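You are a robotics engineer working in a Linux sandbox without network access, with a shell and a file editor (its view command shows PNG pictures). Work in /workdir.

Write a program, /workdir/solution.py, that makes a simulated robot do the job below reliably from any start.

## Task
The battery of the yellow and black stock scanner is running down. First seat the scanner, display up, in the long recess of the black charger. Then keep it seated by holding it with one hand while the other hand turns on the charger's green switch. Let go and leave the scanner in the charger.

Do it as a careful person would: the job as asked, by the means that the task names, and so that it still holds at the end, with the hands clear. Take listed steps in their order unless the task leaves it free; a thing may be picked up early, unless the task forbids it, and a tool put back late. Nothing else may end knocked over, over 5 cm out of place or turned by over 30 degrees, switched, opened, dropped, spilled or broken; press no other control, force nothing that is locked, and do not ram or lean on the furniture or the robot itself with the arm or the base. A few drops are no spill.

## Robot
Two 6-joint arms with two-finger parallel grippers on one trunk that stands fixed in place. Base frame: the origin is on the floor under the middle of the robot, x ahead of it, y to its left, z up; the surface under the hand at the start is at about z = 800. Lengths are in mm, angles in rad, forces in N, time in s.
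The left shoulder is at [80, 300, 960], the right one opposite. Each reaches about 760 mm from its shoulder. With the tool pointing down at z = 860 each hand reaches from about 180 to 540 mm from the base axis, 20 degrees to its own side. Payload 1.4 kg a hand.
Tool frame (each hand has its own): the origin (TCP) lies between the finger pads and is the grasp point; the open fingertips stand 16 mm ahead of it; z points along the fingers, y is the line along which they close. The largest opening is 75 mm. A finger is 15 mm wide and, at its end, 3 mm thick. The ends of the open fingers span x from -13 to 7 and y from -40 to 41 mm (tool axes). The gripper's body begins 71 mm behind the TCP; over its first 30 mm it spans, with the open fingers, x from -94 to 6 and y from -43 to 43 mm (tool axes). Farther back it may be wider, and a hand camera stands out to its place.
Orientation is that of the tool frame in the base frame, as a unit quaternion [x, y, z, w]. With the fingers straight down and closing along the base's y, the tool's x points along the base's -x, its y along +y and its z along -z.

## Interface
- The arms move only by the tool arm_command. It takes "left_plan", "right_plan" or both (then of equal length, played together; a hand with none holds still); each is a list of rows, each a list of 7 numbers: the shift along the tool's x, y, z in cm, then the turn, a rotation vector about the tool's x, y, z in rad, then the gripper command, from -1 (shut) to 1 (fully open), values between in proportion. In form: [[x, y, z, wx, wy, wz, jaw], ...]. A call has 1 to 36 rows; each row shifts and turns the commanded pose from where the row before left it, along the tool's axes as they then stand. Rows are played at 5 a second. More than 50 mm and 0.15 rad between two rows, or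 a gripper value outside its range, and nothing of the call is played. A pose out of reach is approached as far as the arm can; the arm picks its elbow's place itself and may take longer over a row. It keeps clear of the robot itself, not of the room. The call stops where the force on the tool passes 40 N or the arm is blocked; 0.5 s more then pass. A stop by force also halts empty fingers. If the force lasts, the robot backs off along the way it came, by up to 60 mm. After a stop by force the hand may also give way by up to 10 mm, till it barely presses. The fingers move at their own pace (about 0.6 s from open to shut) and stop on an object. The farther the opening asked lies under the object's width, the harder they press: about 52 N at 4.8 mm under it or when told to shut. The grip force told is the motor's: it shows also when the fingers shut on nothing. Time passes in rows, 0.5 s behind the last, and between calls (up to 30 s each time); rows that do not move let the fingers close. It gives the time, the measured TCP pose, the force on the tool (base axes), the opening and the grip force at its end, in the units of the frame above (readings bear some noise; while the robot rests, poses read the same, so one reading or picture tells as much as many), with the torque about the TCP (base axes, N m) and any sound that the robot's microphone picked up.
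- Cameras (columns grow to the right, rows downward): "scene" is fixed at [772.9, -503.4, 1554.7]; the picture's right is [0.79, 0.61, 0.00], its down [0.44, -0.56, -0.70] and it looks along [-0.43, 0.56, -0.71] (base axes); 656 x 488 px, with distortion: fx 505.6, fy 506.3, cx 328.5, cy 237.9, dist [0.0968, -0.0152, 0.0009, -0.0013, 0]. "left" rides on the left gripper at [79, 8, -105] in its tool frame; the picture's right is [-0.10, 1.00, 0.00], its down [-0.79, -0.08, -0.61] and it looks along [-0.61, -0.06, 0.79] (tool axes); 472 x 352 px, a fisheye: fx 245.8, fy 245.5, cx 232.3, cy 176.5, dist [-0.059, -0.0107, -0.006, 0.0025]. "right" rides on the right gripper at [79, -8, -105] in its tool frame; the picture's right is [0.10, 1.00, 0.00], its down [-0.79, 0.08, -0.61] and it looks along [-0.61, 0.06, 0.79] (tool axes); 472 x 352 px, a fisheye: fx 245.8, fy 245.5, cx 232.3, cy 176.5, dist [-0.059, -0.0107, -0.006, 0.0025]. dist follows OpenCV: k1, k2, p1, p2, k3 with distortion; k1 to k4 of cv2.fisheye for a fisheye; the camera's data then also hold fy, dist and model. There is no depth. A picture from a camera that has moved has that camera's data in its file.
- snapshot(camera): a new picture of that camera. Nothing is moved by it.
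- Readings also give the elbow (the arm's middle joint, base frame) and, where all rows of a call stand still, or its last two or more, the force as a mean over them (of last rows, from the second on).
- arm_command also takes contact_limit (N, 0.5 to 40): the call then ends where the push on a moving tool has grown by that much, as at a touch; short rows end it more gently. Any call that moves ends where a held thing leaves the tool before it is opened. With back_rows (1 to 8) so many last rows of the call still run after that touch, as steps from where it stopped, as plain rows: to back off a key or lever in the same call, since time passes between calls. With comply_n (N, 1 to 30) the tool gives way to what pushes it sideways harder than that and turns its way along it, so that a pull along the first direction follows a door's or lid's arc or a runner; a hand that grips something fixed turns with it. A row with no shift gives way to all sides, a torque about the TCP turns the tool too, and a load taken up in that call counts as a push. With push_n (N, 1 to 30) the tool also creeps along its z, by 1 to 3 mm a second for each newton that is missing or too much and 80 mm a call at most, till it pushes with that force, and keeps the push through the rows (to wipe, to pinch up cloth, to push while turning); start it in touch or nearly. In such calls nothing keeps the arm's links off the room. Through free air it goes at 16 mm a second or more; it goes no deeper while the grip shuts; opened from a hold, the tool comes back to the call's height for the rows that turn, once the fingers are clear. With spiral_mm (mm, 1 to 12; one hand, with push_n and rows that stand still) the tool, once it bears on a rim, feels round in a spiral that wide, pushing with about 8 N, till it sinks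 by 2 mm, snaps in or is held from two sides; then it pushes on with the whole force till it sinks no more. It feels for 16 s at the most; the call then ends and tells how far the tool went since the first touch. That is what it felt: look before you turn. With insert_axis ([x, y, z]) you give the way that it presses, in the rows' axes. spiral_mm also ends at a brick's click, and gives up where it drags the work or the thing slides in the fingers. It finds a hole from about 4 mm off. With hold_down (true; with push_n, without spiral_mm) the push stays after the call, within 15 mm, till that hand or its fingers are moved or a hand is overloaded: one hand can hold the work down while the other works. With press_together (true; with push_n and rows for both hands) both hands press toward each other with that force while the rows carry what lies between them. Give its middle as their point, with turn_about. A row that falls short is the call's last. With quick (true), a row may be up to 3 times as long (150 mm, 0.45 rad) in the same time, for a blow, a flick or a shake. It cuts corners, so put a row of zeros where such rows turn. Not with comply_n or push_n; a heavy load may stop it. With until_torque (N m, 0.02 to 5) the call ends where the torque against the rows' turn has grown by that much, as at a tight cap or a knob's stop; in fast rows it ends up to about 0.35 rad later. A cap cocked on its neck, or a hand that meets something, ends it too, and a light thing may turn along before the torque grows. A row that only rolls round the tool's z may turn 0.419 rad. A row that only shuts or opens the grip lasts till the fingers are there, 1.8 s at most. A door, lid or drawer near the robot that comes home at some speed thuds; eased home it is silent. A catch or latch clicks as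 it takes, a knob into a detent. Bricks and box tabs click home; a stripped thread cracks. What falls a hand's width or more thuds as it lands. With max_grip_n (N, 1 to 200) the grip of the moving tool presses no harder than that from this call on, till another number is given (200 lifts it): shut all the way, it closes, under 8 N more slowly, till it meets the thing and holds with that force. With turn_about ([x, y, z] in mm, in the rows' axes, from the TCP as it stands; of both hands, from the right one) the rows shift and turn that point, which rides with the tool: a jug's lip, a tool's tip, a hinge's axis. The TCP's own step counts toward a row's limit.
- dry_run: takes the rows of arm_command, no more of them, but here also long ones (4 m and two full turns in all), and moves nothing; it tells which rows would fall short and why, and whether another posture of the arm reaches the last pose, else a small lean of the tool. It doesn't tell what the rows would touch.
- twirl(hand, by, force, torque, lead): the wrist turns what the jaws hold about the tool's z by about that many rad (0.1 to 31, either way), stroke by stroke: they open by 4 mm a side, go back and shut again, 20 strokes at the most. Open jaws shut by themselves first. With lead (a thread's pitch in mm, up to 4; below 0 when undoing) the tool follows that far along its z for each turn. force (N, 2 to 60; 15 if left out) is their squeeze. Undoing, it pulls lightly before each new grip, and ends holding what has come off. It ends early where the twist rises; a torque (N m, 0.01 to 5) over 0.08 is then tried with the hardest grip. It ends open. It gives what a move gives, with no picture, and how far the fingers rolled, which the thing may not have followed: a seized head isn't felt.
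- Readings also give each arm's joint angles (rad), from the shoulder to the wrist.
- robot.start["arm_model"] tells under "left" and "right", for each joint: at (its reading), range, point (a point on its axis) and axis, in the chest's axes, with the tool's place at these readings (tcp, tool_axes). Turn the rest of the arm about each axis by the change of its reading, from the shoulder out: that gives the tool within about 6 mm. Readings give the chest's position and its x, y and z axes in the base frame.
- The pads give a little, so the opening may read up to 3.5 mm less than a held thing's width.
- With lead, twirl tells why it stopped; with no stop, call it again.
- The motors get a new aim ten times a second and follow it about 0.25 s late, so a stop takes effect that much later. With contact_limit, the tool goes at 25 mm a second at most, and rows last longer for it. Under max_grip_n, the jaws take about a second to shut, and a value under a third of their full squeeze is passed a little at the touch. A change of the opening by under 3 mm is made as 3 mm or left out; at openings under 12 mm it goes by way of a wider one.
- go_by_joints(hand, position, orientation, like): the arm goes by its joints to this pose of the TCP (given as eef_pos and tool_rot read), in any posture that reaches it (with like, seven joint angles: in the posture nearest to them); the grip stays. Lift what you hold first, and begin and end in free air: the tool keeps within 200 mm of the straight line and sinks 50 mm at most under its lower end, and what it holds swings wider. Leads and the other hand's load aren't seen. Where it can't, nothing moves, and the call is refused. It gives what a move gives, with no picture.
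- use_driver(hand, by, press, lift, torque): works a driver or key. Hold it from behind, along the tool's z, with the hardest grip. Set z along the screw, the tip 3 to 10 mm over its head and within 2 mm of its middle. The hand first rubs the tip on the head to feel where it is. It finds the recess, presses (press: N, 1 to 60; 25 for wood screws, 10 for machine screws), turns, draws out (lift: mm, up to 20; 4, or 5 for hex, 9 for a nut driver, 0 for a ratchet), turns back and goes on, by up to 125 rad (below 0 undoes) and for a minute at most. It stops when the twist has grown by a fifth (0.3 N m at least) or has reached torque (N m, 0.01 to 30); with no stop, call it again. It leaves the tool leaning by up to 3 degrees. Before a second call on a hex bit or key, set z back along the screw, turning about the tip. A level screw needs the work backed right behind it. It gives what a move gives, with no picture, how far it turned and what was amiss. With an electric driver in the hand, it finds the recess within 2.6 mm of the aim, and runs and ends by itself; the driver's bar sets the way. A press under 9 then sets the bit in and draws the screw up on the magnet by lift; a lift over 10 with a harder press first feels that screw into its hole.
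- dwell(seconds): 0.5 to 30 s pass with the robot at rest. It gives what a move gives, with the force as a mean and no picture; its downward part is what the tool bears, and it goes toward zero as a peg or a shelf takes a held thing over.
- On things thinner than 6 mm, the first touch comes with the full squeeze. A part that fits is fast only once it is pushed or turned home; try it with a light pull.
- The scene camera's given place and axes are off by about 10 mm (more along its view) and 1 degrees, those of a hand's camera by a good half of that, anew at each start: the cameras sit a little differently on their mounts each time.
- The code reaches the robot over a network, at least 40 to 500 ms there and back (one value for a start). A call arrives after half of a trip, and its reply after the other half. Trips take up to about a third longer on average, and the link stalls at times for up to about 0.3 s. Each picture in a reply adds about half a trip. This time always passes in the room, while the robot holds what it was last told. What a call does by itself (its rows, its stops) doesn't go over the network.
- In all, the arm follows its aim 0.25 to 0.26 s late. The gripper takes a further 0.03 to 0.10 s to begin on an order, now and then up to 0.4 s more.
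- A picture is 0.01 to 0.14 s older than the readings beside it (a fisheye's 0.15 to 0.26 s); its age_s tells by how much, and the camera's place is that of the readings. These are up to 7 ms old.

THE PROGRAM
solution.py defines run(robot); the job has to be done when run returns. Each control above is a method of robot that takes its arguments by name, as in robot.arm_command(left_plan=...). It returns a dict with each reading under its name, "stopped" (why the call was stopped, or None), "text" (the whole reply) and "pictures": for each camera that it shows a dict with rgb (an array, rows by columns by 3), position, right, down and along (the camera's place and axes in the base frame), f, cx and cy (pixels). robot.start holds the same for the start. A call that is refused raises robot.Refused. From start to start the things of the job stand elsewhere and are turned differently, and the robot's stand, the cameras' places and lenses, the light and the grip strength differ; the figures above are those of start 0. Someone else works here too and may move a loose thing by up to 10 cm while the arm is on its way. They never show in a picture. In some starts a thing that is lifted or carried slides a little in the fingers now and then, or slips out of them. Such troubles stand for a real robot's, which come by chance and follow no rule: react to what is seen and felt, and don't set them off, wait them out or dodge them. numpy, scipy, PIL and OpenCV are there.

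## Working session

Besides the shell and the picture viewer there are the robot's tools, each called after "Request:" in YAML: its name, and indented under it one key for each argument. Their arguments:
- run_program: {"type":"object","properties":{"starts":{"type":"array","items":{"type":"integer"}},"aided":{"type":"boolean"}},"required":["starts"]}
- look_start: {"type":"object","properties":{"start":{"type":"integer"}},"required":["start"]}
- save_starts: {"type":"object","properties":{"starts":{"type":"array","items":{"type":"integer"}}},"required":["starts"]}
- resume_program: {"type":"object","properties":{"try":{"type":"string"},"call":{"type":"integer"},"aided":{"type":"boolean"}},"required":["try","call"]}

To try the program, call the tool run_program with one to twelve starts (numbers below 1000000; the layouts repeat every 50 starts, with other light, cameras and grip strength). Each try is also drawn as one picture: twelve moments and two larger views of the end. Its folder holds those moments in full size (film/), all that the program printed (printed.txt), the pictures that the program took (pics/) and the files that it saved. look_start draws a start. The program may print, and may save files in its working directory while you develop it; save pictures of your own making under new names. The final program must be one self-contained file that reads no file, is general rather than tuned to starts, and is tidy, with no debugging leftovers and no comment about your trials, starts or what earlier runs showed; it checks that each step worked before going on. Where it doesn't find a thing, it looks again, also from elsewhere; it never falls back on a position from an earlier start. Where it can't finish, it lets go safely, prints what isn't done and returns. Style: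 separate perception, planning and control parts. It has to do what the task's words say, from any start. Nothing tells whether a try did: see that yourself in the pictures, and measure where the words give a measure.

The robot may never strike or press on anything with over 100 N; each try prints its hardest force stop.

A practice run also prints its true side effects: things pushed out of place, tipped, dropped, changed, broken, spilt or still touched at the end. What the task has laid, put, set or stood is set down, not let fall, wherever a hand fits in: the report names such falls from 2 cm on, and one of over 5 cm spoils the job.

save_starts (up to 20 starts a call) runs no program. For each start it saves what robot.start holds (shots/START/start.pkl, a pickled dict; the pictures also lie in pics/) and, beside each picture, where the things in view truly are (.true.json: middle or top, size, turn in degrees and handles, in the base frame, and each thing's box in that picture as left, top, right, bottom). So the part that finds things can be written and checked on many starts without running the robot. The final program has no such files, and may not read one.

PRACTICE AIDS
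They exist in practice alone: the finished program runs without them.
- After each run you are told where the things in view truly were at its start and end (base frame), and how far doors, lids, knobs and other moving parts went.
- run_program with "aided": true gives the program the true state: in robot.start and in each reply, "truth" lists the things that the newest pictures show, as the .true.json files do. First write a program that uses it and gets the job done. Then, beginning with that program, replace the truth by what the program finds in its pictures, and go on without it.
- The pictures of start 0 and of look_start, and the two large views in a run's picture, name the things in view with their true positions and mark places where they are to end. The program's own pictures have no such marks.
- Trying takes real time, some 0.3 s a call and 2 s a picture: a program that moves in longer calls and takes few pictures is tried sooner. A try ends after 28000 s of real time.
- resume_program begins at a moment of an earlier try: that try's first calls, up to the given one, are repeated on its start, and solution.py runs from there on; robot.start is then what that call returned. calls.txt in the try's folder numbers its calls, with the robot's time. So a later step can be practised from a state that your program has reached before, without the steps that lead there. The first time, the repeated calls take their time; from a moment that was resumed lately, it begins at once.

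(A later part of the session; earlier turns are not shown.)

```bash
cd /workdir/dev && ls && wc -l src/*.py && cat src/a_geometry.py src/b_perception.py
```

```text
build.py
c1.py
c2.py
c3.py
c4.py
cal1.py
cal2.py
cal3.py
cal4.py
cal5.py
cases.py
cases_008_start34.pkl
cases_009_start2.pkl
cases_009_start7.pkl
common.py
ed.py
f1.py
f2.py
harness.py
kin.py
lg.sh
main.py
p1.py
p2.py
p3.py
p4.py
par.pkl
probe_base.py
q1.py
q2.py
show.py
src
src_v1
t1.py
track0.py
tri.py
vis.py
z1.py
  236 src/a_geometry.py
  244 src/b_perception.py
   83 src/c_sight.py
  240 src/d_planning.py
  374 src/e_control.py
 1177 total
"""Seat the stock scanner in its charger, hold it there, and switch the charger on.

The left hand lays the scanner in the recess and keeps hold of it; the right hand watches with its
camera and then pushes the green lever over. Shape models are fitted to the pictures, which tells
where the things are and also where the soft arms truly stand.

Lengths are in mm. A pose is a 4 x 4 matrix, in the base frame unless said otherwise. A step is a
shift and a rotation vector (six numbers, base axes).
"""
import itertools
from collections import namedtuple
from functools import cached_property, lru_cache

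import cv2
import numpy as np
from numpy.linalg import inv, norm
from scipy.linalg import block_diag, sqrtm
from scipy.ndimage import map_coordinates
from scipy.optimize import linprog
from scipy.spatial import ConvexHull
from scipy.spatial.transform import Rotation


class Trouble(Exception):
    """A step of the job could not be done."""


# ======================================================================================
# Geometry
# ======================================================================================

def pose(rotation, position):
    T = np.eye(4)
    T[:3, :3], T[:3, 3] = rotation, position
    return T


def spin(vector):
    return cv2.Rodrigues(np.array(vector, float))[0]


def shift(x=0, y=0, z=0):
    return pose(np.eye(3), (x, y, z))


def turn(axis, degrees):
    return pose(spin(np.eye(3)['xyz'.index(axis)] * np.radians(degrees)), (0, 0, 0))


def pointing(heading, tilt=0):
    """A tool that points down, with its fingers swung by `tilt` degrees toward `heading`."""
    return turn('z', heading) @ turn('y', 180 - tilt)


def apply(T, points):
    return np.asarray(points, float) @ T[:3, :3].T + T[:3, 3]


def nudge(T, step):
    return pose(spin(step[3:]) @ T[:3, :3], T[:3, 3] + step[:3])


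def gap(goal, start):
    """The step that nudges `start` into `goal`."""
    rotation = Rotation.from_matrix(goal[:3, :3] @ start[:3, :3].T)
    return np.concatenate([goal[:3, 3] - start[:3, 3], rotation.as_rotvec()])


def apart(a, b):
    """How far two poses lie apart, in mm and in degrees."""
    step = gap(a, b)
    return norm(step[:3]), np.degrees(norm(step[3:]))


def line(start, goal, mm=15, degrees=5):
    """Evenly spaced poses from just after `start` up to `goal`."""
    far, turned = apart(goal, start)
    count = int(np.ceil(max(far / mm, turned / degrees, 1)))
    step = gap(goal, start) / count
    return [nudge(start, step * k) for k in range(1, count + 1)]


def unit(vectors):
    return vectors / np.maximum(norm(vectors, axis=-1, keepdims=True), 1e-9)


def bearing(vector):
    """The direction of a vector seen from above, in degrees."""
    return np.degrees(np.arctan2(vector[1], vector[0]))


# ======================================================================================
# Shapes
# ======================================================================================

BENCH = 800
OCTANT = unit(np.array([v for v in itertools.product(range(4), repeat=3) if sum(v) == 3], float))
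SIGNS = np.array(list(itertools.product((-1, 1), repeat=3)))
BALL = unit(np.array([v for v in itertools.product((-1, 0, 1), repeat=3) if any(v)], float))


def box(x, y, z, radius=0):
    """The corner points of a box, given its ranges and the rounding of its edges."""
    low, high = np.sort([x, y, z]).T
    corners = np.where(SIGNS > 0, high - radius, low + radius).astype(float)
    return np.unique(np.vstack(corners[:, None] + radius * OCTANT * SIGNS[:, None]), axis=0)


def disc(x, y, z, radius):
    angles = np.arange(16) * np.pi / 8
    return np.array([(x + radius * np.cos(a), y + radius * np.sin(a), h) for h in z for a in angles])


def grid(x, y, z):
    return np.stack(np.meshgrid(x, y, z, indexing='ij'), -1).reshape(-1, 3).astype(float)


class Part:
    """A convex solid, or a flat wall with the direction that it faces.

    Its tone names the colour channel in which it stands out from what lies around it.
    """

    def __init__(self, corners, tone=None, facing=None):
        self.corners, self.tone, self.facing = np.asarray(corners, float), tone, facing

    @cached_property
    def planes(self):
        return np.unique(ConvexHull(self.corners).equations.round(4), axis=0)

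    @cached_property
    def bounds(self):
        """How far it reaches in each direction of BALL."""
        return (self.corners @ BALL.T).max(0)

    @cached_property
    def skin(self):
        """Points spread over the surface."""
        mix = np.array([m for m in itertools.product(range(9), repeat=3) if sum(m) == 8]) / 8
        points = np.vstack([self.corners, *(mix @ self.corners[ConvexHull(self.corners).simplices])])
        _, first = np.unique((points / 11).round(), axis=0, return_index=True)
        return points[first]


# A shape has parts, and spots by which it is first picked out: (colour, weight, points).
Shape = namedtuple('Shape', 'parts spots')

# The scanner's origin is under its middle; x runs from the handle to the yellow head.
HANDLE_WIDTH, HEAD_WIDTH = 34.5, 59.5
SOLE = np.vstack([grid(np.linspace(-77, 14, 24), (-12, 12), (0,)), grid(np.linspace(14, 75, 16), (-23, 0, 23), (0,))])
SCANNER = Shape(
    [Part(box((7.8, 82), (-29.7, 29.7), (0, 35.8), 8.9), 'yellow'),
     Part(box((-82.4, 7), (-17.3, 17.3), (0, 28.8), 7), 'dark'),
     Part(box((37.6, 67), (-27.7, 27.7), (35.8, 38)), 'dark'),
     Part(disc(-14.7, 0, (33.5, 33.7), 13.1), 'light'),
     Part(disc(-14.7, 0, (33.7, 40), 8.8), 'red')],
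    [('yellow', 4, grid((18, 30, 74), (-18, 0, 18), (35,))),
     ('dark', 1, grid((43, 62), (-21, 21), (37,))),
     ('dark', 3, grid((-72, -60, -48, -36), (-6, 6), (20,))),
     ('red', 2, grid((-15,), (0,), (39,)))])

# The charger's origin is on the bench under the middle of the recess; x runs away from the lever.
RECESS_FLOOR, RIM = 25, 36
LEVER_PIVOT, LEVER_THROW = (-53, -55, 25), 28


def lever(degrees, pivot=LEVER_PIVOT):
    return apply(shift(*pivot) @ turn('y', degrees), box((-4.5, 4.5), (-7.5, 7.5), (0, 30.6), 4.4))


def charger_parts(lever_degrees):
    parts = [Part(box((-112.3, 116.2), (-69.3, 69.3), (0, 25), 5.6), 'dark')]
    if lever_degrees is not None:
        parts.append(Part(lever(lever_degrees), 'green'))
    z = (RECESS_FLOOR, RIM)
    for s in (-1, 1):
        parts += [Part(box((-93, 93), (33 * s, 39 * s), z)), Part(box((87 * s, 93 * s), (-39, 39), z))]
        for x, y, out in ((93, 39, s), (87, 33, -s)):
            parts += [Part(box((-x, x), (y * s, y * s), z), 'wall', (0, out, 0)),
                      Part(box((x * s, x * s), (-y, y), z), 'wall', (out, 0, 0))]
    return parts


CHARGER = Shape(
    charger_parts(-LEVER_THROW),
    [('dark', 4, grid((-100, -35, 35, 104), (-57, 0, 57), (24,))),
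     ('light', 2, grid((-138, 142), (-45, 45), (12,))),
     ('light', 2, grid((-100, 0, 100), (-95, 95), (12,))),
     ('green', 2, grid((-62,), (-55,), (42,)))])

# The tall thickness gauge is only in the way. Its origin is under its rod; x runs to its column.
GAUGE = Shape(
    [Part(box((-60, 100), (-60, 60), (0, 31), 5), 'dark'),
     Part(box((60, 99), (-18, 18), (25, 169), 4), 'dark'),
     Part(box((10, 60), (-18, 18), (133, 167), 3), 'dark'),
     Part(box((8, 39), (-39, 39), (172, 234), 6), 'dark'),
     Part(lever(-LEVER_THROW, (60, -40, 30)), 'red'),
     Part(box((-46, 26), (-36, 36), (31, 50))),
     Part(box((-12, 12), (-12, 12), (50, 200))),
     Part(box((-14, 14), (0, 82), (101, 129)))],
    [('dark', 3, grid((-50, 0, 45, 90), (-51, 51), (24,))),
     ('dark', 1, grid((80,), (0,), (70, 110, 150))),
     ('dark', 1.5, grid((23,), (-25, 25), (190, 220))),
     ('light', 1.5, grid((-85,), (-45, 0, 45), (10,))),
     ('light', 1.5, grid((-30, 20, 70), (-88, 88), (10,))),
     ('red', 1.5, grid((51,), (-40,), (47,)))])

SHAPES = {'scanner': SCANNER, 'charger': CHARGER, 'gauge': GAUGE}

# The bench, the robot's chest and pole, and the room left to other things on either side of the work.
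SURROUNDINGS = [Part(box((150, 1000), (-900, 900), (700, BENCH))),
                Part(box((-150, 140), (-500, 500), (700, 850))),
                Part(box((-40, 40), (-40, 40), (850, 1600))),
                Part(box((200, 900), (-900, -235), (BENCH, 845))),
                Part(box((200, 900), (460, 900), (BENCH, 920)))]


@lru_cache(maxsize=None)
def hand_parts(side, opening):
    """The gripper in the tool frame; side is 1 for left, -1 for right. The last two parts bear the camera."""
    tip, neck = grid((7, -4.8), (0, 2.9), (16,)), grid((7, -23.6), (0, 6.9), (-8.7,))
    root = np.vstack([grid((7, -65.8), (4, 23.3), (-62.5,)), grid((7, -65.8), (4, 23.3), (-49,))])
    solids = []
    for s in (-1, 1):
        for corners, tone in ((np.vstack([tip, neck]), 'dark'), (np.vstack([neck, root]), 'dark'),
                              (box((-94, -60), (0, 23.3), (-68, -60)), None)):
            solids.append(((corners + (0, opening / 2, 0)) * (1, s, 1), tone))
    solids += [(box((-20, 7.8), (opening / 2 - 35, opening / 2 + 23.3), (-67.4, -62.8)), 'dark'),
               (box((-8, -0.6), (-37.3, 43.5), (-77.4, -69.4)), 'dark'),
               (box((-94, -3), (-44, 44), (-100, -69)), None),
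               (disc(-43.4, 0, (-200, -100), 32), None),
               (box((-20, 75), (-6, 14), (-135, -108)), None),
               (apply(shift(86, 8, -114) @ turn('y', -38), 12.5 * SIGNS), None)]
    return [Part(corners * (1, side, 1), tone) for corners, tone in solids]


# ======================================================================================
# Perception
# ======================================================================================

def doubt(across, up, tilt, yaw):
    """The square root of the covariance of a pose's step, from deviations in mm and degrees."""
    return np.diag(np.concatenate([(across, across, up), np.radians((tilt, tilt, yaw))]) + 1e-6)


KNOWN, LYING, LOOSE = doubt(0, 0, 0, 0), doubt(6, 0, 0, 4), doubt(6, 6, 4, 4)
WORK_AREA = (180, 800), (-300, 520)
TONES = ('dark', 'light', 'wall', 'yellow', 'red', 'green')
Outline = namedtuple('Outline', 'pixels normals tones owners motion')
Match = namedtuple('Match', 'count share spread')  # outline points that met an edge; the doubt left


class Body:
    """Parts at an estimated pose, with the doubt in that pose."""

    def __init__(self, parts, T, spread=KNOWN):
        self.parts, self.T, self.spread = parts, T, spread


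class View:
    """A picture, and the estimated pose of its camera with the doubt in that pose."""

    def __init__(self, picture, T, spread, blockers=()):
        """`blockers` are the corner points of convex things that hide what is behind them."""
        self.lens, self.T, self.spread = picture, T, spread
        rgb = cv2.GaussianBlur(picture['rgb'].astype(np.float32), (0, 0), 0.7)
        self.free = self._unblocked(rgb.shape[:2], blockers)
        plain = rgb[self.free & (np.ptp(rgb, axis=2) < 0.3 * rgb.max(2)) & (rgb.mean(2) > 90)]
        self.rgb = rgb * 160 / np.median(plain, axis=0) if len(plain) else rgb
        r, g, b = np.moveaxis(self.rgb, 2, 0)
        grey = (r + g) / 2
        self.tones = np.stack([-grey, grey, -3 * grey, grey - b, r - (g + b) / 2, g - (r + b) / 2])

    def _unblocked(self, size, blockers):
        rows, columns = np.indices(size)
        free = np.zeros(size, np.uint8)
        free[3:-3, 3:-3] = 1
        if self.lens['model'] == 'fisheye':
            free[np.hypot(columns - self.lens['cx'], rows - self.lens['cy']) > 0.92 * self.lens['f']] = 0
        for corners in blockers:
            ahead = unit(apply(inv(self.T), corners))[:, 2] > (0.1 if self.lens['model'] == 'fisheye' else 0.5)
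            if ahead.sum() > 2:
                hull = cv2.convexHull(self.project(corners[ahead]).round().astype(np.int32))
                cv2.fillConvexPoly(free, hull, 0)
        return cv2.erode(free, np.ones((5, 5), np.uint8)) > 0

    def project(self, points):
        x, y, z = ((points - self.T[:3, 3]) @ self.T[:3, :3]).T
        lens, k = self.lens, self.lens['dist']
        if lens['model'] == 'fisheye':
            r = np.maximum(np.hypot(x, y), 1e-9)
            angle = np.minimum(np.arctan2(r, z), 1.4)
            scale = angle * np.polyval([k[3], k[2], k[1], k[0], 1], angle ** 2) / r
            u, v = x * scale, y * scale
        else:
            x, y = x / np.maximum(z, 1), y / np.maximum(z, 1)
            r2 = x * x + y * y
            scale = np.polyval([k[4], k[1], k[0], 1], np.minimum(r2, 1.5))
            u = x * scale + 2 * k[2] * x * y + k[3] * (r2 + 2 * x * x)
            v = y * scale + 2 * k[3] * x * y + k[2] * (r2 + 2 * y * y)
        return np.stack([lens['f'] * u + lens['cx'], lens['fy'] * v + lens['cy']], 1)

    def cells(self, pixels):
        """Row and column indices of pixels; those off the picture fall on its border."""
        columns, rows = np.moveaxis(pixels.round().clip(0, np.array(self.free.shape[::-1]) - 1), -1, 0)
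        return rows.astype(int), columns.astype(int)

    @cached_property
    def colours(self):
        """For each colour, how well each pixel has it: from -1 to 1, and 0 where the view is blocked."""
        r, g, b = np.moveaxis(self.rgb, 2, 0)
        grey = (r + g + b) / 3
        maps = {'light': (grey - 110) / 25,
                'dark': (120 - cv2.erode(grey, np.ones((3, 3), np.uint8))) / 25,
                'yellow': np.minimum(5 * (g - b) / np.maximum(r - b, 1) - 2.7, (np.minimum(r, g) - b - 25) / 12),
                'red': (r - np.maximum(g, b) - 22) / 12,
                'green': (g - np.maximum(r, b) - 22) / 12}
        return {name: (np.clip(m, -1, 1) * self.free).astype(np.float32) for name, m in maps.items()}

    def colour_share(self, colour, points):
        return self.colours[colour][self.cells(self.project(points))].mean()


def candidates(view, shape, height, count=4, cell=5, rim=32):
    """The upright poses over the bench at which the shape's spots best have their colours."""
    xs, ys = (np.arange(low - rim * cell, high + rim * cell, cell) for low, high in WORK_AREA)
    ground = grid(xs, ys, [height])
    maps, spots = {}, []
    for colour, weight, points in shape.spots:
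        for x, y, z in points:
            if (colour, z) not in maps:
                flat = view.colours[colour][view.cells(view.project(ground + (0, 0, z)))].reshape(len(xs), -1)
                if colour in ('red', 'green'):
                    flat = cv2.dilate(flat, np.ones((3, 3), np.uint8))
                maps[colour, z] = cv2.blur(flat, (3, 3))
            spots.append((maps[colour, z] * np.float32(weight / len(points)), (x, y)))
    scores = np.zeros((48, len(xs) - 2 * rim, len(ys) - 2 * rim), np.float32)
    rotations = [turn('z', 7.5 * k) for k in range(48)]
    for score, rotation in zip(scores, rotations):
        for flat, place in spots:
            i, j = (rotation[:2, :2] @ place / cell).round().astype(int) + rim
            score += flat[i:i + score.shape[0], j:j + score.shape[1]]
    for _ in range(count):
        k, i, j = np.unravel_index(scores.argmax(), scores.shape)
        if scores[k, i, j] < 0.25 * sum(weight for _, weight, _ in shape.spots):
            return
        T, (colour, _, points) = shift(xs[i + rim], ys[j + rim], height) @ rotations[k], shape.spots[0]
        if view.colour_share(colour, apply(T, points)) > 0:
            yield T
        scores[np.arange(k - 2, k + 3) % 48, max(i - 8, 0):i + 9, max(j - 8, 0):j + 9] = 0


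def silhouette(part, eye, spacing):
    """Points on a part's outline as seen from `eye`, the outline's direction and the way out of it."""
    corners, middle = part.corners, part.corners.mean(0)
    rays = unit(corners - eye)
    along = unit(rays.mean(0))
    if (rays @ along).min() < 0.05 or (part.facing and unit(eye - middle) @ part.facing < 0.15):
        return np.zeros((3, 0, 3))
    across = np.linalg.svd(along[None])[2][1:]
    flat = (1000 * rays @ across.T / (rays @ along)[:, None]).astype(np.float32)
    first = cv2.convexHull(flat, returnPoints=False)[:, 0]
    second = np.roll(first, -1)
    arcs = np.concatenate([[0], np.cumsum(norm(rays[second] - rays[first], axis=1))])
    at = np.interp(np.arange(spacing / 2, arcs[-1], spacing), arcs, np.arange(len(arcs)))
    edge, share = at.astype(int), at[:, None] % 1
    sides = corners[second[edge]] - corners[first[edge]]
    points = corners[first[edge]] + share * sides
    out = np.cross(sides, points - eye)
    return np.array([points, unit(sides), unit(out * np.sum(out * (points - middle), 1, keepdims=True))])


def hidden(points, eye, part):
    """Which points the part hides from the eye."""
    rays = eye - points
    depth = points @ part.planes[:, :3].T + part.planes[:, 3] + 0.3
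    slope = rays @ part.planes[:, :3].T
    cut = -depth / np.where(np.abs(slope) < 1e-9, 1e-9, slope)
    return np.where(slope < 0, 1, cut).min(1).clip(None, 1) > np.where(slope < 0, cut, 0).max(1).clip(0)


def outline(view, bodies):
    """The visible edges of the bodies, and how they move in the picture with each body and the camera."""
    pieces = []
    for owner, body in enumerate(bodies):
        eye = apply(inv(body.T), view.T[:3, 3])
        for part in body.parts:
            if part.tone:
                points, sides, out = silhouette(part, eye, 4 / view.lens['f']) @ body.T[:3, :3].T
                labels = np.tile((TONES.index(part.tone), owner), (len(points), 1))
                pieces.append(np.hstack([points + body.T[:3, 3], sides, out, labels]))
    table = np.vstack(pieces)
    table = table[view.free[view.cells(view.project(table[:, :3]))]]
    for body in bodies:
        back = inv(body.T)
        for part in body.parts:
            if not part.facing:
                table = table[~hidden(apply(back, table[:, :3]), apply(back, view.T[:3, 3]), part)]
    points, sides, out, (tones, owners) = table[:, :3], table[:, 3:6], table[:, 6:9], table[:, 9:].T.astype(int)
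    pixels = view.project(points)
    slope = np.stack([view.project(points + 0.1 * axis) - pixels for axis in np.eye(3)], 2) / 0.1
    normals = unit(np.einsum('nij,nj->ni', slope, sides))[:, ::-1] * (1, -1)
    normals *= np.sign(np.einsum('ni,nij,nj->n', normals, slope, out))[:, None]
    shares = [owners == k for k in range(len(bodies))] + [-np.ones(len(points))]
    motion = [share[:, None, None] * np.dstack([slope, np.cross((points - item.T[:3, 3])[:, None], slope)])
              for share, item in zip(shares, [*bodies, view])]
    return Outline(pixels, normals, tones, owners, np.dstack(motion))


def edge_offsets(view, edges, reach):
    """How far each edge lies off its place along its normal, and how clearly it shows, from 0 to 1."""
    steps = np.arange(-reach - 1, reach + 1.01, 0.5)
    places = edges.pixels[:, None] + steps[:, None] * edges.normals[:, None]
    tones = np.broadcast_to(edges.tones[:, None], places.shape[:2])
    sideways = edges.normals[:, None, ::-1] * (1, -1)
    profile = np.mean([map_coordinates(view.tones, [tones, *(places + k * sideways).T[::-1].swapaxes(1, 2)],
                                       order=1, mode='nearest') for k in (-1, 0, 1)], 0)
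    fall = profile[:, :-2] - profile[:, 2:]
    before, here, after, steps = fall[:, :-2], fall[:, 1:-1], fall[:, 2:], steps[2:-2]
    merit = ((here >= before) & (here > after)) * np.sqrt(here.clip(0)) * np.exp(-0.5 * (steps / reach) ** 2)
    best = np.arange(len(merit)), merit.argmax(1)
    fine = (before - after)[best] / np.minimum((before - 2 * here + after)[best], -1e-6)
    return steps[best[1]] + 0.25 * fine.clip(-1, 1), (merit[best] > 0) * ((here[best] - 3) / 10).clip(0, 1)


def rough_step(view, edges, spread, draws=1500):
    """Of random steps drawn within the doubt, the one that best lays the outline on the picture."""
    random = np.random.default_rng(0)
    mean, covariance = np.zeros(len(spread)), np.eye(len(spread))
    thin = 1 + len(edges.pixels) // 400
    pixels, normals, tones, _, motion = (field[::thin] for field in edges)
    for blur in (6, 4, 3, 2, 1.5):
        slopes = np.gradient([cv2.GaussianBlur(tone, (0, 0), blur) * blur for tone in view.tones], axis=(2, 1))
        trials = random.multivariate_normal(mean, covariance, draws)
        rows, columns = view.cells(pixels + np.tensordot(trials @ spread.T, motion, (1, 2)))
        fall = -sum(slope[tones, rows, columns] * normal for slope, normal in zip(slopes, normals.T))
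        merit = thin * np.sum(np.tanh(fall / 25) * view.free[rows, columns], 1) - np.sum(trials ** 2, 1)
        elite = trials[np.argsort(-merit)[:50]]
        mean, covariance = elite.mean(0), 1.5 * np.cov(elite.T)
    return elite[:5].mean(0)


def fit(view, bodies):
    """Move the bodies and the camera, within their doubt, till the outlines lie on the picture's edges.

    Returns a Match for each body.
    """
    items = [*bodies, view]
    priors, spread = [item.T for item in items], block_diag(*(item.spread for item in items))
    edges = outline(view, bodies)
    if len(edges.pixels) < 12:
        return [Match(0, 0.0, body.spread) for body in bodies]

    def place(z):
        for item, prior, step in zip(items, priors, (spread @ z).reshape(-1, 6)):
            item.T = nudge(prior, step)

    def refine(z, reaches):
        for reach in reaches:
            place(z)
            edges = outline(view, bodies)
            offsets, clarity = edge_offsets(view, edges, reach)
            weights = 2 * clarity / (1 + (4 * offsets / reach) ** 2) ** 2
            J = np.einsum('ni,nij->nj', edges.normals, edges.motion) @ spread
            information = J.T * weights @ J + np.eye(len(z))
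            z = z + np.linalg.solve(information, J.T * weights @ offsets - z)
        met = (clarity > 0.3) & (np.abs(offsets) < 1)
        covariance = spread @ inv(information) @ spread.T
        matches = [Match(met[edges.owners == k].sum(), np.sum(met[edges.owners == k]) / max(np.sum(edges.owners == k), 1),
                         sqrtm(covariance[6 * k:6 * k + 6, 6 * k:6 * k + 6]).real) for k in range(len(bodies))]
        return met.sum() - z @ z, z, matches

    starts = [(np.zeros(len(spread)), (14, 10, 7, 5, 4, 3, 2, 2)), (rough_step(view, edges, spread), (7, 5, 4, 3, 2, 2))]
    results = [refine(z, reaches) for z, reaches in starts]
    _, z, matches = max(results, key=lambda result: result[0])
    place(z)
    fit.results = results
    return matches
```

```bash
cd /workdir/dev && cat src/c_sight.py src/d_planning.py
```

```text
def camera_pose(picture):
    axes = np.array([picture['right'], picture['down'], picture['along']]).T
    return pose(Rotation.from_matrix(axes).as_matrix(), picture['position'])


def true_mount(picture, tool, side, opening):
    """A hand camera's pose in the tool frame, found from how it sees its own fingers."""
    given = inv(tool) @ camera_pose(picture)
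    view = View(picture, given, doubt(5, 5, 0.5, 0.5))
    match, = fit(view, [Body(hand_parts(side, opening)[:-2], np.eye(4))])
    return view.T if match.count > 80 else given


def lever_angle(view, charger):
    """The lean of the green lever in degrees, from -LEVER_THROW (off) to LEVER_THROW (on); or None."""
    angles = np.arange(-32, 33, 4)
    core = grid((-2, 2), (-4, 0, 4), (12, 17, 22, 27))
    shares = np.array([view.colour_share('green', apply(charger @ shift(*LEVER_PIVOT) @ turn('y', a), core))
                       for a in angles])
    return angles[shares > shares.max() - 0.1].mean() if shares.max() > max(0.3, shares.min() + 0.5) else None


def resting(name, T, things):
    """A guess at a thing let down at this pose: flat on the bench or, for the scanner, on the charger."""
    flat = shift(*T[:2, 3], BENCH) @ turn('z', bearing(T[:3, 0]))
    if name == 'scanner':
        charger = things['charger']
        under = apply(inv(charger.T) @ flat, SOLE)[:, :2]
        ground = np.max([np.all((under > part.corners.min(0)[:2]) & (under < part.corners.max(0)[:2]), 1)
                         * part.corners[:, 2].max() for part in charger.parts], 0)
        if ground.any():
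            rise, roll, height = linprog((15, 0, 1), -SOLE - (0, 0, 1), -ground, bounds=(None, None)).x
            lean = pose(spin(np.arctan((roll, -rise, 0))), (0, 0, height))
            return Body(SCANNER.parts, flat @ lean, LOOSE)
    return Body(SHAPES[name].parts, flat, LYING)


class Sight:
    """Takes the pictures and keeps what they have shown."""

    def __init__(self, robot, hands):
        self.robot, self.hands = robot, hands
        self.things = {}

    def view(self, camera):
        picture = self.robot.snapshot(camera=camera)['pictures'][camera]
        blockers = [apply(body.T, part.corners) for name, hand in self.hands.items() if name != camera
                    for body in hand.bodies() for part in body.parts]
        if camera not in self.hands:
            return View(picture, camera_pose(picture), doubt(15, 15, 0.8, 0.8), blockers)
        hand = self.hands[camera]
        blockers += [apply(hand.pose, part.corners) for part in hand.parts[:-2]]
        return View(picture, hand.pose @ hand.mount, hand.spread, blockers)

    def locate(self, camera, name, guesses=(), search=True):
        """Look for a thing: near the guesses (bodies) first, then all over the bench.

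        When it is found, all that the picture tells is kept: its pose and that of the hand that
        bears the camera. Returns the view, or None.
        """
        view = self.view(camera)
        expected = view.T
        for body in itertools.chain(guesses, self._search(view, name) if search else ()):
            things = {other: Body(thing.parts, thing.T, thing.spread) for other, thing in self.things.items()
                      if other != 'scanner'}
            things[name] = Body(body.parts, body.T, body.spread)
            count, share = dict(zip(things, fit(view, list(things.values()))))[name]
            if count >= 35 and share >= (0.5 if body in guesses else 0.58):
                self.things.update(things)
                if camera in self.hands:
                    self.hands[camera].seen_at(view.T @ inv(self.hands[camera].mount))
                return view
            view.T = expected
        return None

    def _search(self, view, name):
        for height in (0, RECESS_FLOOR + 3, 14) if name == 'scanner' else (0,):
            for T in candidates(view, SHAPES[name], BENCH + height):
                body = resting(name, T, self.things)
                if abs(body.T[2, 3] - T[2, 3]) < 12:
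                    yield body


# ======================================================================================
# Planning
# ======================================================================================

class Linkage:
    """The joints of one arm, from the robot's own model of it."""

    JOINTS = [0, 1, 3, 4, 5, 6]

    def __init__(self, start, name):
        model = start['arm_model'][name]
        chest = pose(np.array(start['chest axes']).T, start['chest position'])
        self.zero, limits, points, axes = (np.array(model[key])[self.JOINTS]
                                           for key in ('at', 'range', 'point', 'axis'))
        self.low, self.high = limits[:, 0] + (0.1, 0.1, 0.42, 0.1, 0.1, 0.1), limits[:, 1] - 0.1
        self.points, self.axes = apply(chest, points), unit(axes @ chest[:3, :3].T)
        self.tool = chest @ pose(Rotation.from_matrix(np.array(model['tool_axes']).T).as_matrix(), model['tcp'])

    def forward(self, joints):
        """The tool's pose, and for each joint a point on its axis and that axis."""
        T, points, axes = np.eye(4), [], []
        for point, axis, angle in zip(self.points, self.axes, joints - self.zero):
            points.append(apply(T, point))
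            axes.append(T[:3, :3] @ axis)
            rotation = spin(axis * angle)
            T = T @ pose(rotation, point - rotation @ point)
        return T @ self.tool, np.array(points), np.array(axes)

    def solve(self, goal, joints=None):
        """The joint angles, near `joints` if given, that put the tool at `goal`; None if out of reach."""
        if joints is None:
            swing = bearing(goal[:3, 3] - self.points[0]) - bearing(self.tool[:3, 3] - self.points[0])
            roll = (bearing(goal[:3, 1]) - bearing(self.tool[:3, 1]) - swing + 180) % 360 - 180
            joints = self.zero + np.radians([swing, 0, 0, 0, 0, roll]) * self.axes[:, 2]
        for _ in range(25):
            T, points, axes = self.forward(joints)
            error = gap(goal, T) * (1, 1, 1, 200, 200, 200)
            if norm(error) < 0.5:
                return joints if np.all((joints > self.low) & (joints < self.high)) else None
            J = np.hstack([np.cross(axes, T[:3, 3] - points), 200 * axes])
            step = np.linalg.solve(J @ J.T + 4 * np.eye(6), J @ error)
            joints = joints + step / max(1, 2 * np.abs(step).max())
        return None

    def links(self, joints):
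        """The arm from the elbow to the wrist and, last, the upper arm, as rods: (end, end, radius)."""
        T, points, _ = self.forward(joints)
        wrist = apply(T, (-43.4, 0, -166.7))
        return [(wrist, wrist + 70 * unit(points[4] - wrist), 40), (points[3], wrist, 38),
                (points[2], points[3], 50), (points[1], points[2], 40)]


class Obstacles:
    """Bodies to keep clear of."""

    def __init__(self, bodies):
        solids = [(body.T, part) for body in bodies for part in body.parts if not part.facing]
        normals = np.array([BALL @ T[:3, :3].T for T, _ in solids])
        bounds = np.array([part.bounds + n @ T[:3, 3] for (T, part), n in zip(solids, normals)])
        self.normals, self.bounds = normals.astype(np.float32), bounds.astype(np.float32)[..., None]

    def clearance(self, points, radii=0):
        """The least distance from balls at these points to the bodies; below 0 inside them."""
        return ((self.normals @ points.T.astype(np.float32) - self.bounds).max(1) - radii).min()


class Planner:
    """Finds ways among the bodies for a hand with its fingers at one opening, and for what it holds."""

    def __init__(self, hand, bodies, opening, held=None):
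        self.hand = hand
        self.obstacles = Obstacles([*bodies, Body(SURROUNDINGS, np.eye(4))])
        skin = [part.skin for part in hand_parts(hand.side, opening)]
        if held is not None:
            skin += [apply(held, part.skin) for part in SCANNER.parts[:2]]
        self.skin = np.vstack(skin)

    def check(self, T, near=None):
        """The joint angles and the clearance with the hand at T."""
        joints = self.hand.linkage.solve(self.hand.reading_at(T), near)
        if joints is None:
            return None, -np.inf
        rods = self.hand.linkage.links(joints)[:-1]
        points = np.vstack([apply(T, self.skin)] + [np.linspace(a, b, 8) for a, b, _ in rods])
        radii = np.concatenate([np.zeros(len(self.skin))] + [np.full(8, radius) for *_, radius in rods])
        return joints, self.obstacles.clearance(points, radii)

    def clearances(self, poses):
        joints = None
        for T in poses:
            joints, clearance = self.check(T, joints)
            yield clearance

    def route(self, start, goal, level=False, margin=15, tries=80):
        """The poses to pass, in straight lines, from start to goal; None if no way is found.

        The margin may shrink toward ends that are themselves tight. A level route keeps its height.
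        """
        ends = [(T, min(self.check(T)[1], margin) - 2) for T in (start, goal)]
        if ends[1][1] < -2:
            return None
        for stops in itertools.islice(self._detours(start, goal, level), tries):
            poses = [T for a, b in zip([start] + stops, stops) for T in line(a, b, 20, 8)]
            if all(clearance > min(margin, *(tight + 0.15 * apart(T, end)[0] for end, tight in ends))
                   for T, clearance in zip(poses, self.clearances(poses))):
                return stops
        return None

    @staticmethod
    def _detours(start, goal, level):
        """The straight way, then ways round one stop that lies farther and farther off it."""
        yield [goal]
        random = np.random.default_rng(0)
        for count in itertools.count():
            size = min(40 + 3 * count, 200)
            step = gap(goal, start) * random.uniform(0, 1, 2).repeat(3)
            aside = random.uniform((-1, -1, 0, 0, 0, -0.012), (1, 1, 0 if level else 1.2, 0, 0, 0.012)) * size
            yield [nudge(nudge(start, step), aside), goal]


def raised(T, height):
    return shift(z=height) @ T


# A grip is the tool's pose in the scanner's frame. The place is on the bench; None for the charger.
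Move = namedtuple('Move', 'grip width opening way_there place')
HOVER, CARRY, OVER_RIM = 65, 26, 20


def seat_of(charger):
    return charger @ shift(z=RECESS_FLOOR)


def berths_of(charger):
    """The seat and, within shorter reach, poses with the nose in the recess and the handle on the rim."""
    return [seat_of(charger)] + [seat_of(charger) @ shift(73 - short) @ turn('y', dip) @ shift(-73)
                                 for short, dip in ((45, 5.5), (70, 7))]


def gate_of(charger):
    """Where the scanner waits before the charger, high enough to pass over the rim."""
    return seat_of(charger) @ shift(-212, 0, OVER_RIM)


def is_seated(things):
    step = gap(inv(seat_of(things['charger'].T)) @ things['scanner'].T, np.eye(4))
    return np.all(np.abs(step) < (8, 8, 3.5, *np.radians((4, 2.3, 7))))


def is_over_charger(things):
    return apart(things['scanner'].T, seat_of(things['charger'].T))[0] < 100


def spare_bend(hand, things, berth, grip):
    """How far the elbow is from its limit as the hand lays the scanner there; None if it cannot."""
    planner = Planner(hand, [things['charger']], round(HANDLE_WIDTH))
    checks = [planner.check(raised(berth, height) @ grip) for height in (0, OVER_RIM)]
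    if all(clearance > 0 for _, clearance in checks):
        return min(joints[2] for joints, _ in checks) - hand.linkage.low[2]
    return None


def berthing_grips(hand, things, berth, tilts):
    """The grips on the handle with which the hand can lay the scanner there, the easiest first."""
    rated = []
    for x, tilt in itertools.product((-45, -54, -62), tilts):
        grip = shift(x, 0, 21) @ pointing(0, tilt)
        bend = spare_bend(hand, things, berth, grip)
        if bend is not None and bend > 0.08:
            rated.append((tilt - 0.5 * x + 100 * max(0.35 - bend, 0), grip))
    return [grip for _, grip in sorted(rated, key=lambda pair: pair[0])][:6]


def turning_grips(lean):
    """Grips from above, with the scanner's width there, for moving it to a better place."""
    sides = [shift(z=0.2 * lean) @ turn('x', angle) for angle in {lean, -lean}]
    for places, width in (((-34, -48, -62), HANDLE_WIDTH), ((48,), HEAD_WIDTH)):
        for tilt, heading, x, side in itertools.product((0, 18, -18, 35, -35), (0, 180), places, sides):
            yield shift(x, 0, 22) @ side @ pointing(heading, tilt), width


def fitting_opening(hand, things, grip, width, margin):
    """The widest opening with which the hand can come down to this grip; or None."""
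    T = things['scanner'].T @ grip
    for opening in ((64, 54, 47) if width == HANDLE_WIDTH else (75,)):
        others = Planner(hand, [body for name, body in things.items() if name != 'scanner'], opening)
        whole = Planner(hand, list(things.values()), opening)
        descent = line(raised(T, HOVER), T)
        if (all(clearance > 2.5 for clearance in whole.clearances(descent[::-1]))
                and all(clearance > margin for clearance in others.clearances(raised(P, margin) for P in descent))):
            return opening
    return None


def staging_places(hand, things, grips):
    """Places on the bench from which the scanner can be taken straight to the charger."""
    for x, y, heading in sorted(itertools.product((-225, -260, -290), (0, 50, 100, -50), (0, -25, -50, 25)),
                                key=lambda place: abs(place[0] + 225) + abs(place[1]) + 2 * abs(place[2])):
        T = things['charger'].T @ shift(x, y) @ turn('z', heading)
        if fitting_opening(hand, {**things, 'scanner': Body(SCANNER.parts, T)}, grips[0], HANDLE_WIDTH, 20):
            yield T


def plan_move(hand, other_arm, things):
    """How to take the scanner to the charger or, failing that, to a place from where that can be done."""
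    scanner, charger = things['scanner'].T, things['charger'].T
    fixed = [body for name, body in things.items() if name != 'scanner'] + other_arm
    grips = next(filter(None, (berthing_grips(hand, things, berth, (25, 32, 38, 44, 48, 51))
                               for berth in berths_of(charger))), None)
    if not grips:
        raise Trouble('the recess is out of reach')

    def moves(grip, width, places, margin):
        opening = fitting_opening(hand, things, grip, width, margin)
        start = scanner @ grip
        way = opening and Planner(hand, fixed + [things['scanner']], opening).route(hand.pose, raised(start, HOVER))
        carrier = Planner(hand, fixed, round(width), inv(grip))
        for place in places if way else ():
            end = gate_of(charger) if place is None else raised(place, CARRY)
            if ((place is None and is_over_charger(things))
                    or carrier.route(raised(start, CARRY), end @ grip, level=True, tries=40)):
                yield Move(grip, width, opening, way, place)

    def all_moves():
        if is_over_charger(things):  # up there the hand may lie flatter, and so it reaches farther
            for grip in berthing_grips(hand, things, seat_of(charger), range(32, 66, 3)):
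                yield from moves(grip, HANDLE_WIDTH, [None], 3)
        for grip in grips:
            yield from moves(grip, HANDLE_WIDTH, [None], 10)
        places = list(itertools.islice(staging_places(hand, things, grips), 12))
        for lean, margin in ((0, 10), (0, 4), (7, 4), (13, 4)):
            for grip, width in turning_grips(lean):
                yield from moves(grip, width, places, margin)

    move = next(all_moves(), None)
    if move is None:
        raise Trouble('the hand finds no way to the scanner')
    return move
```

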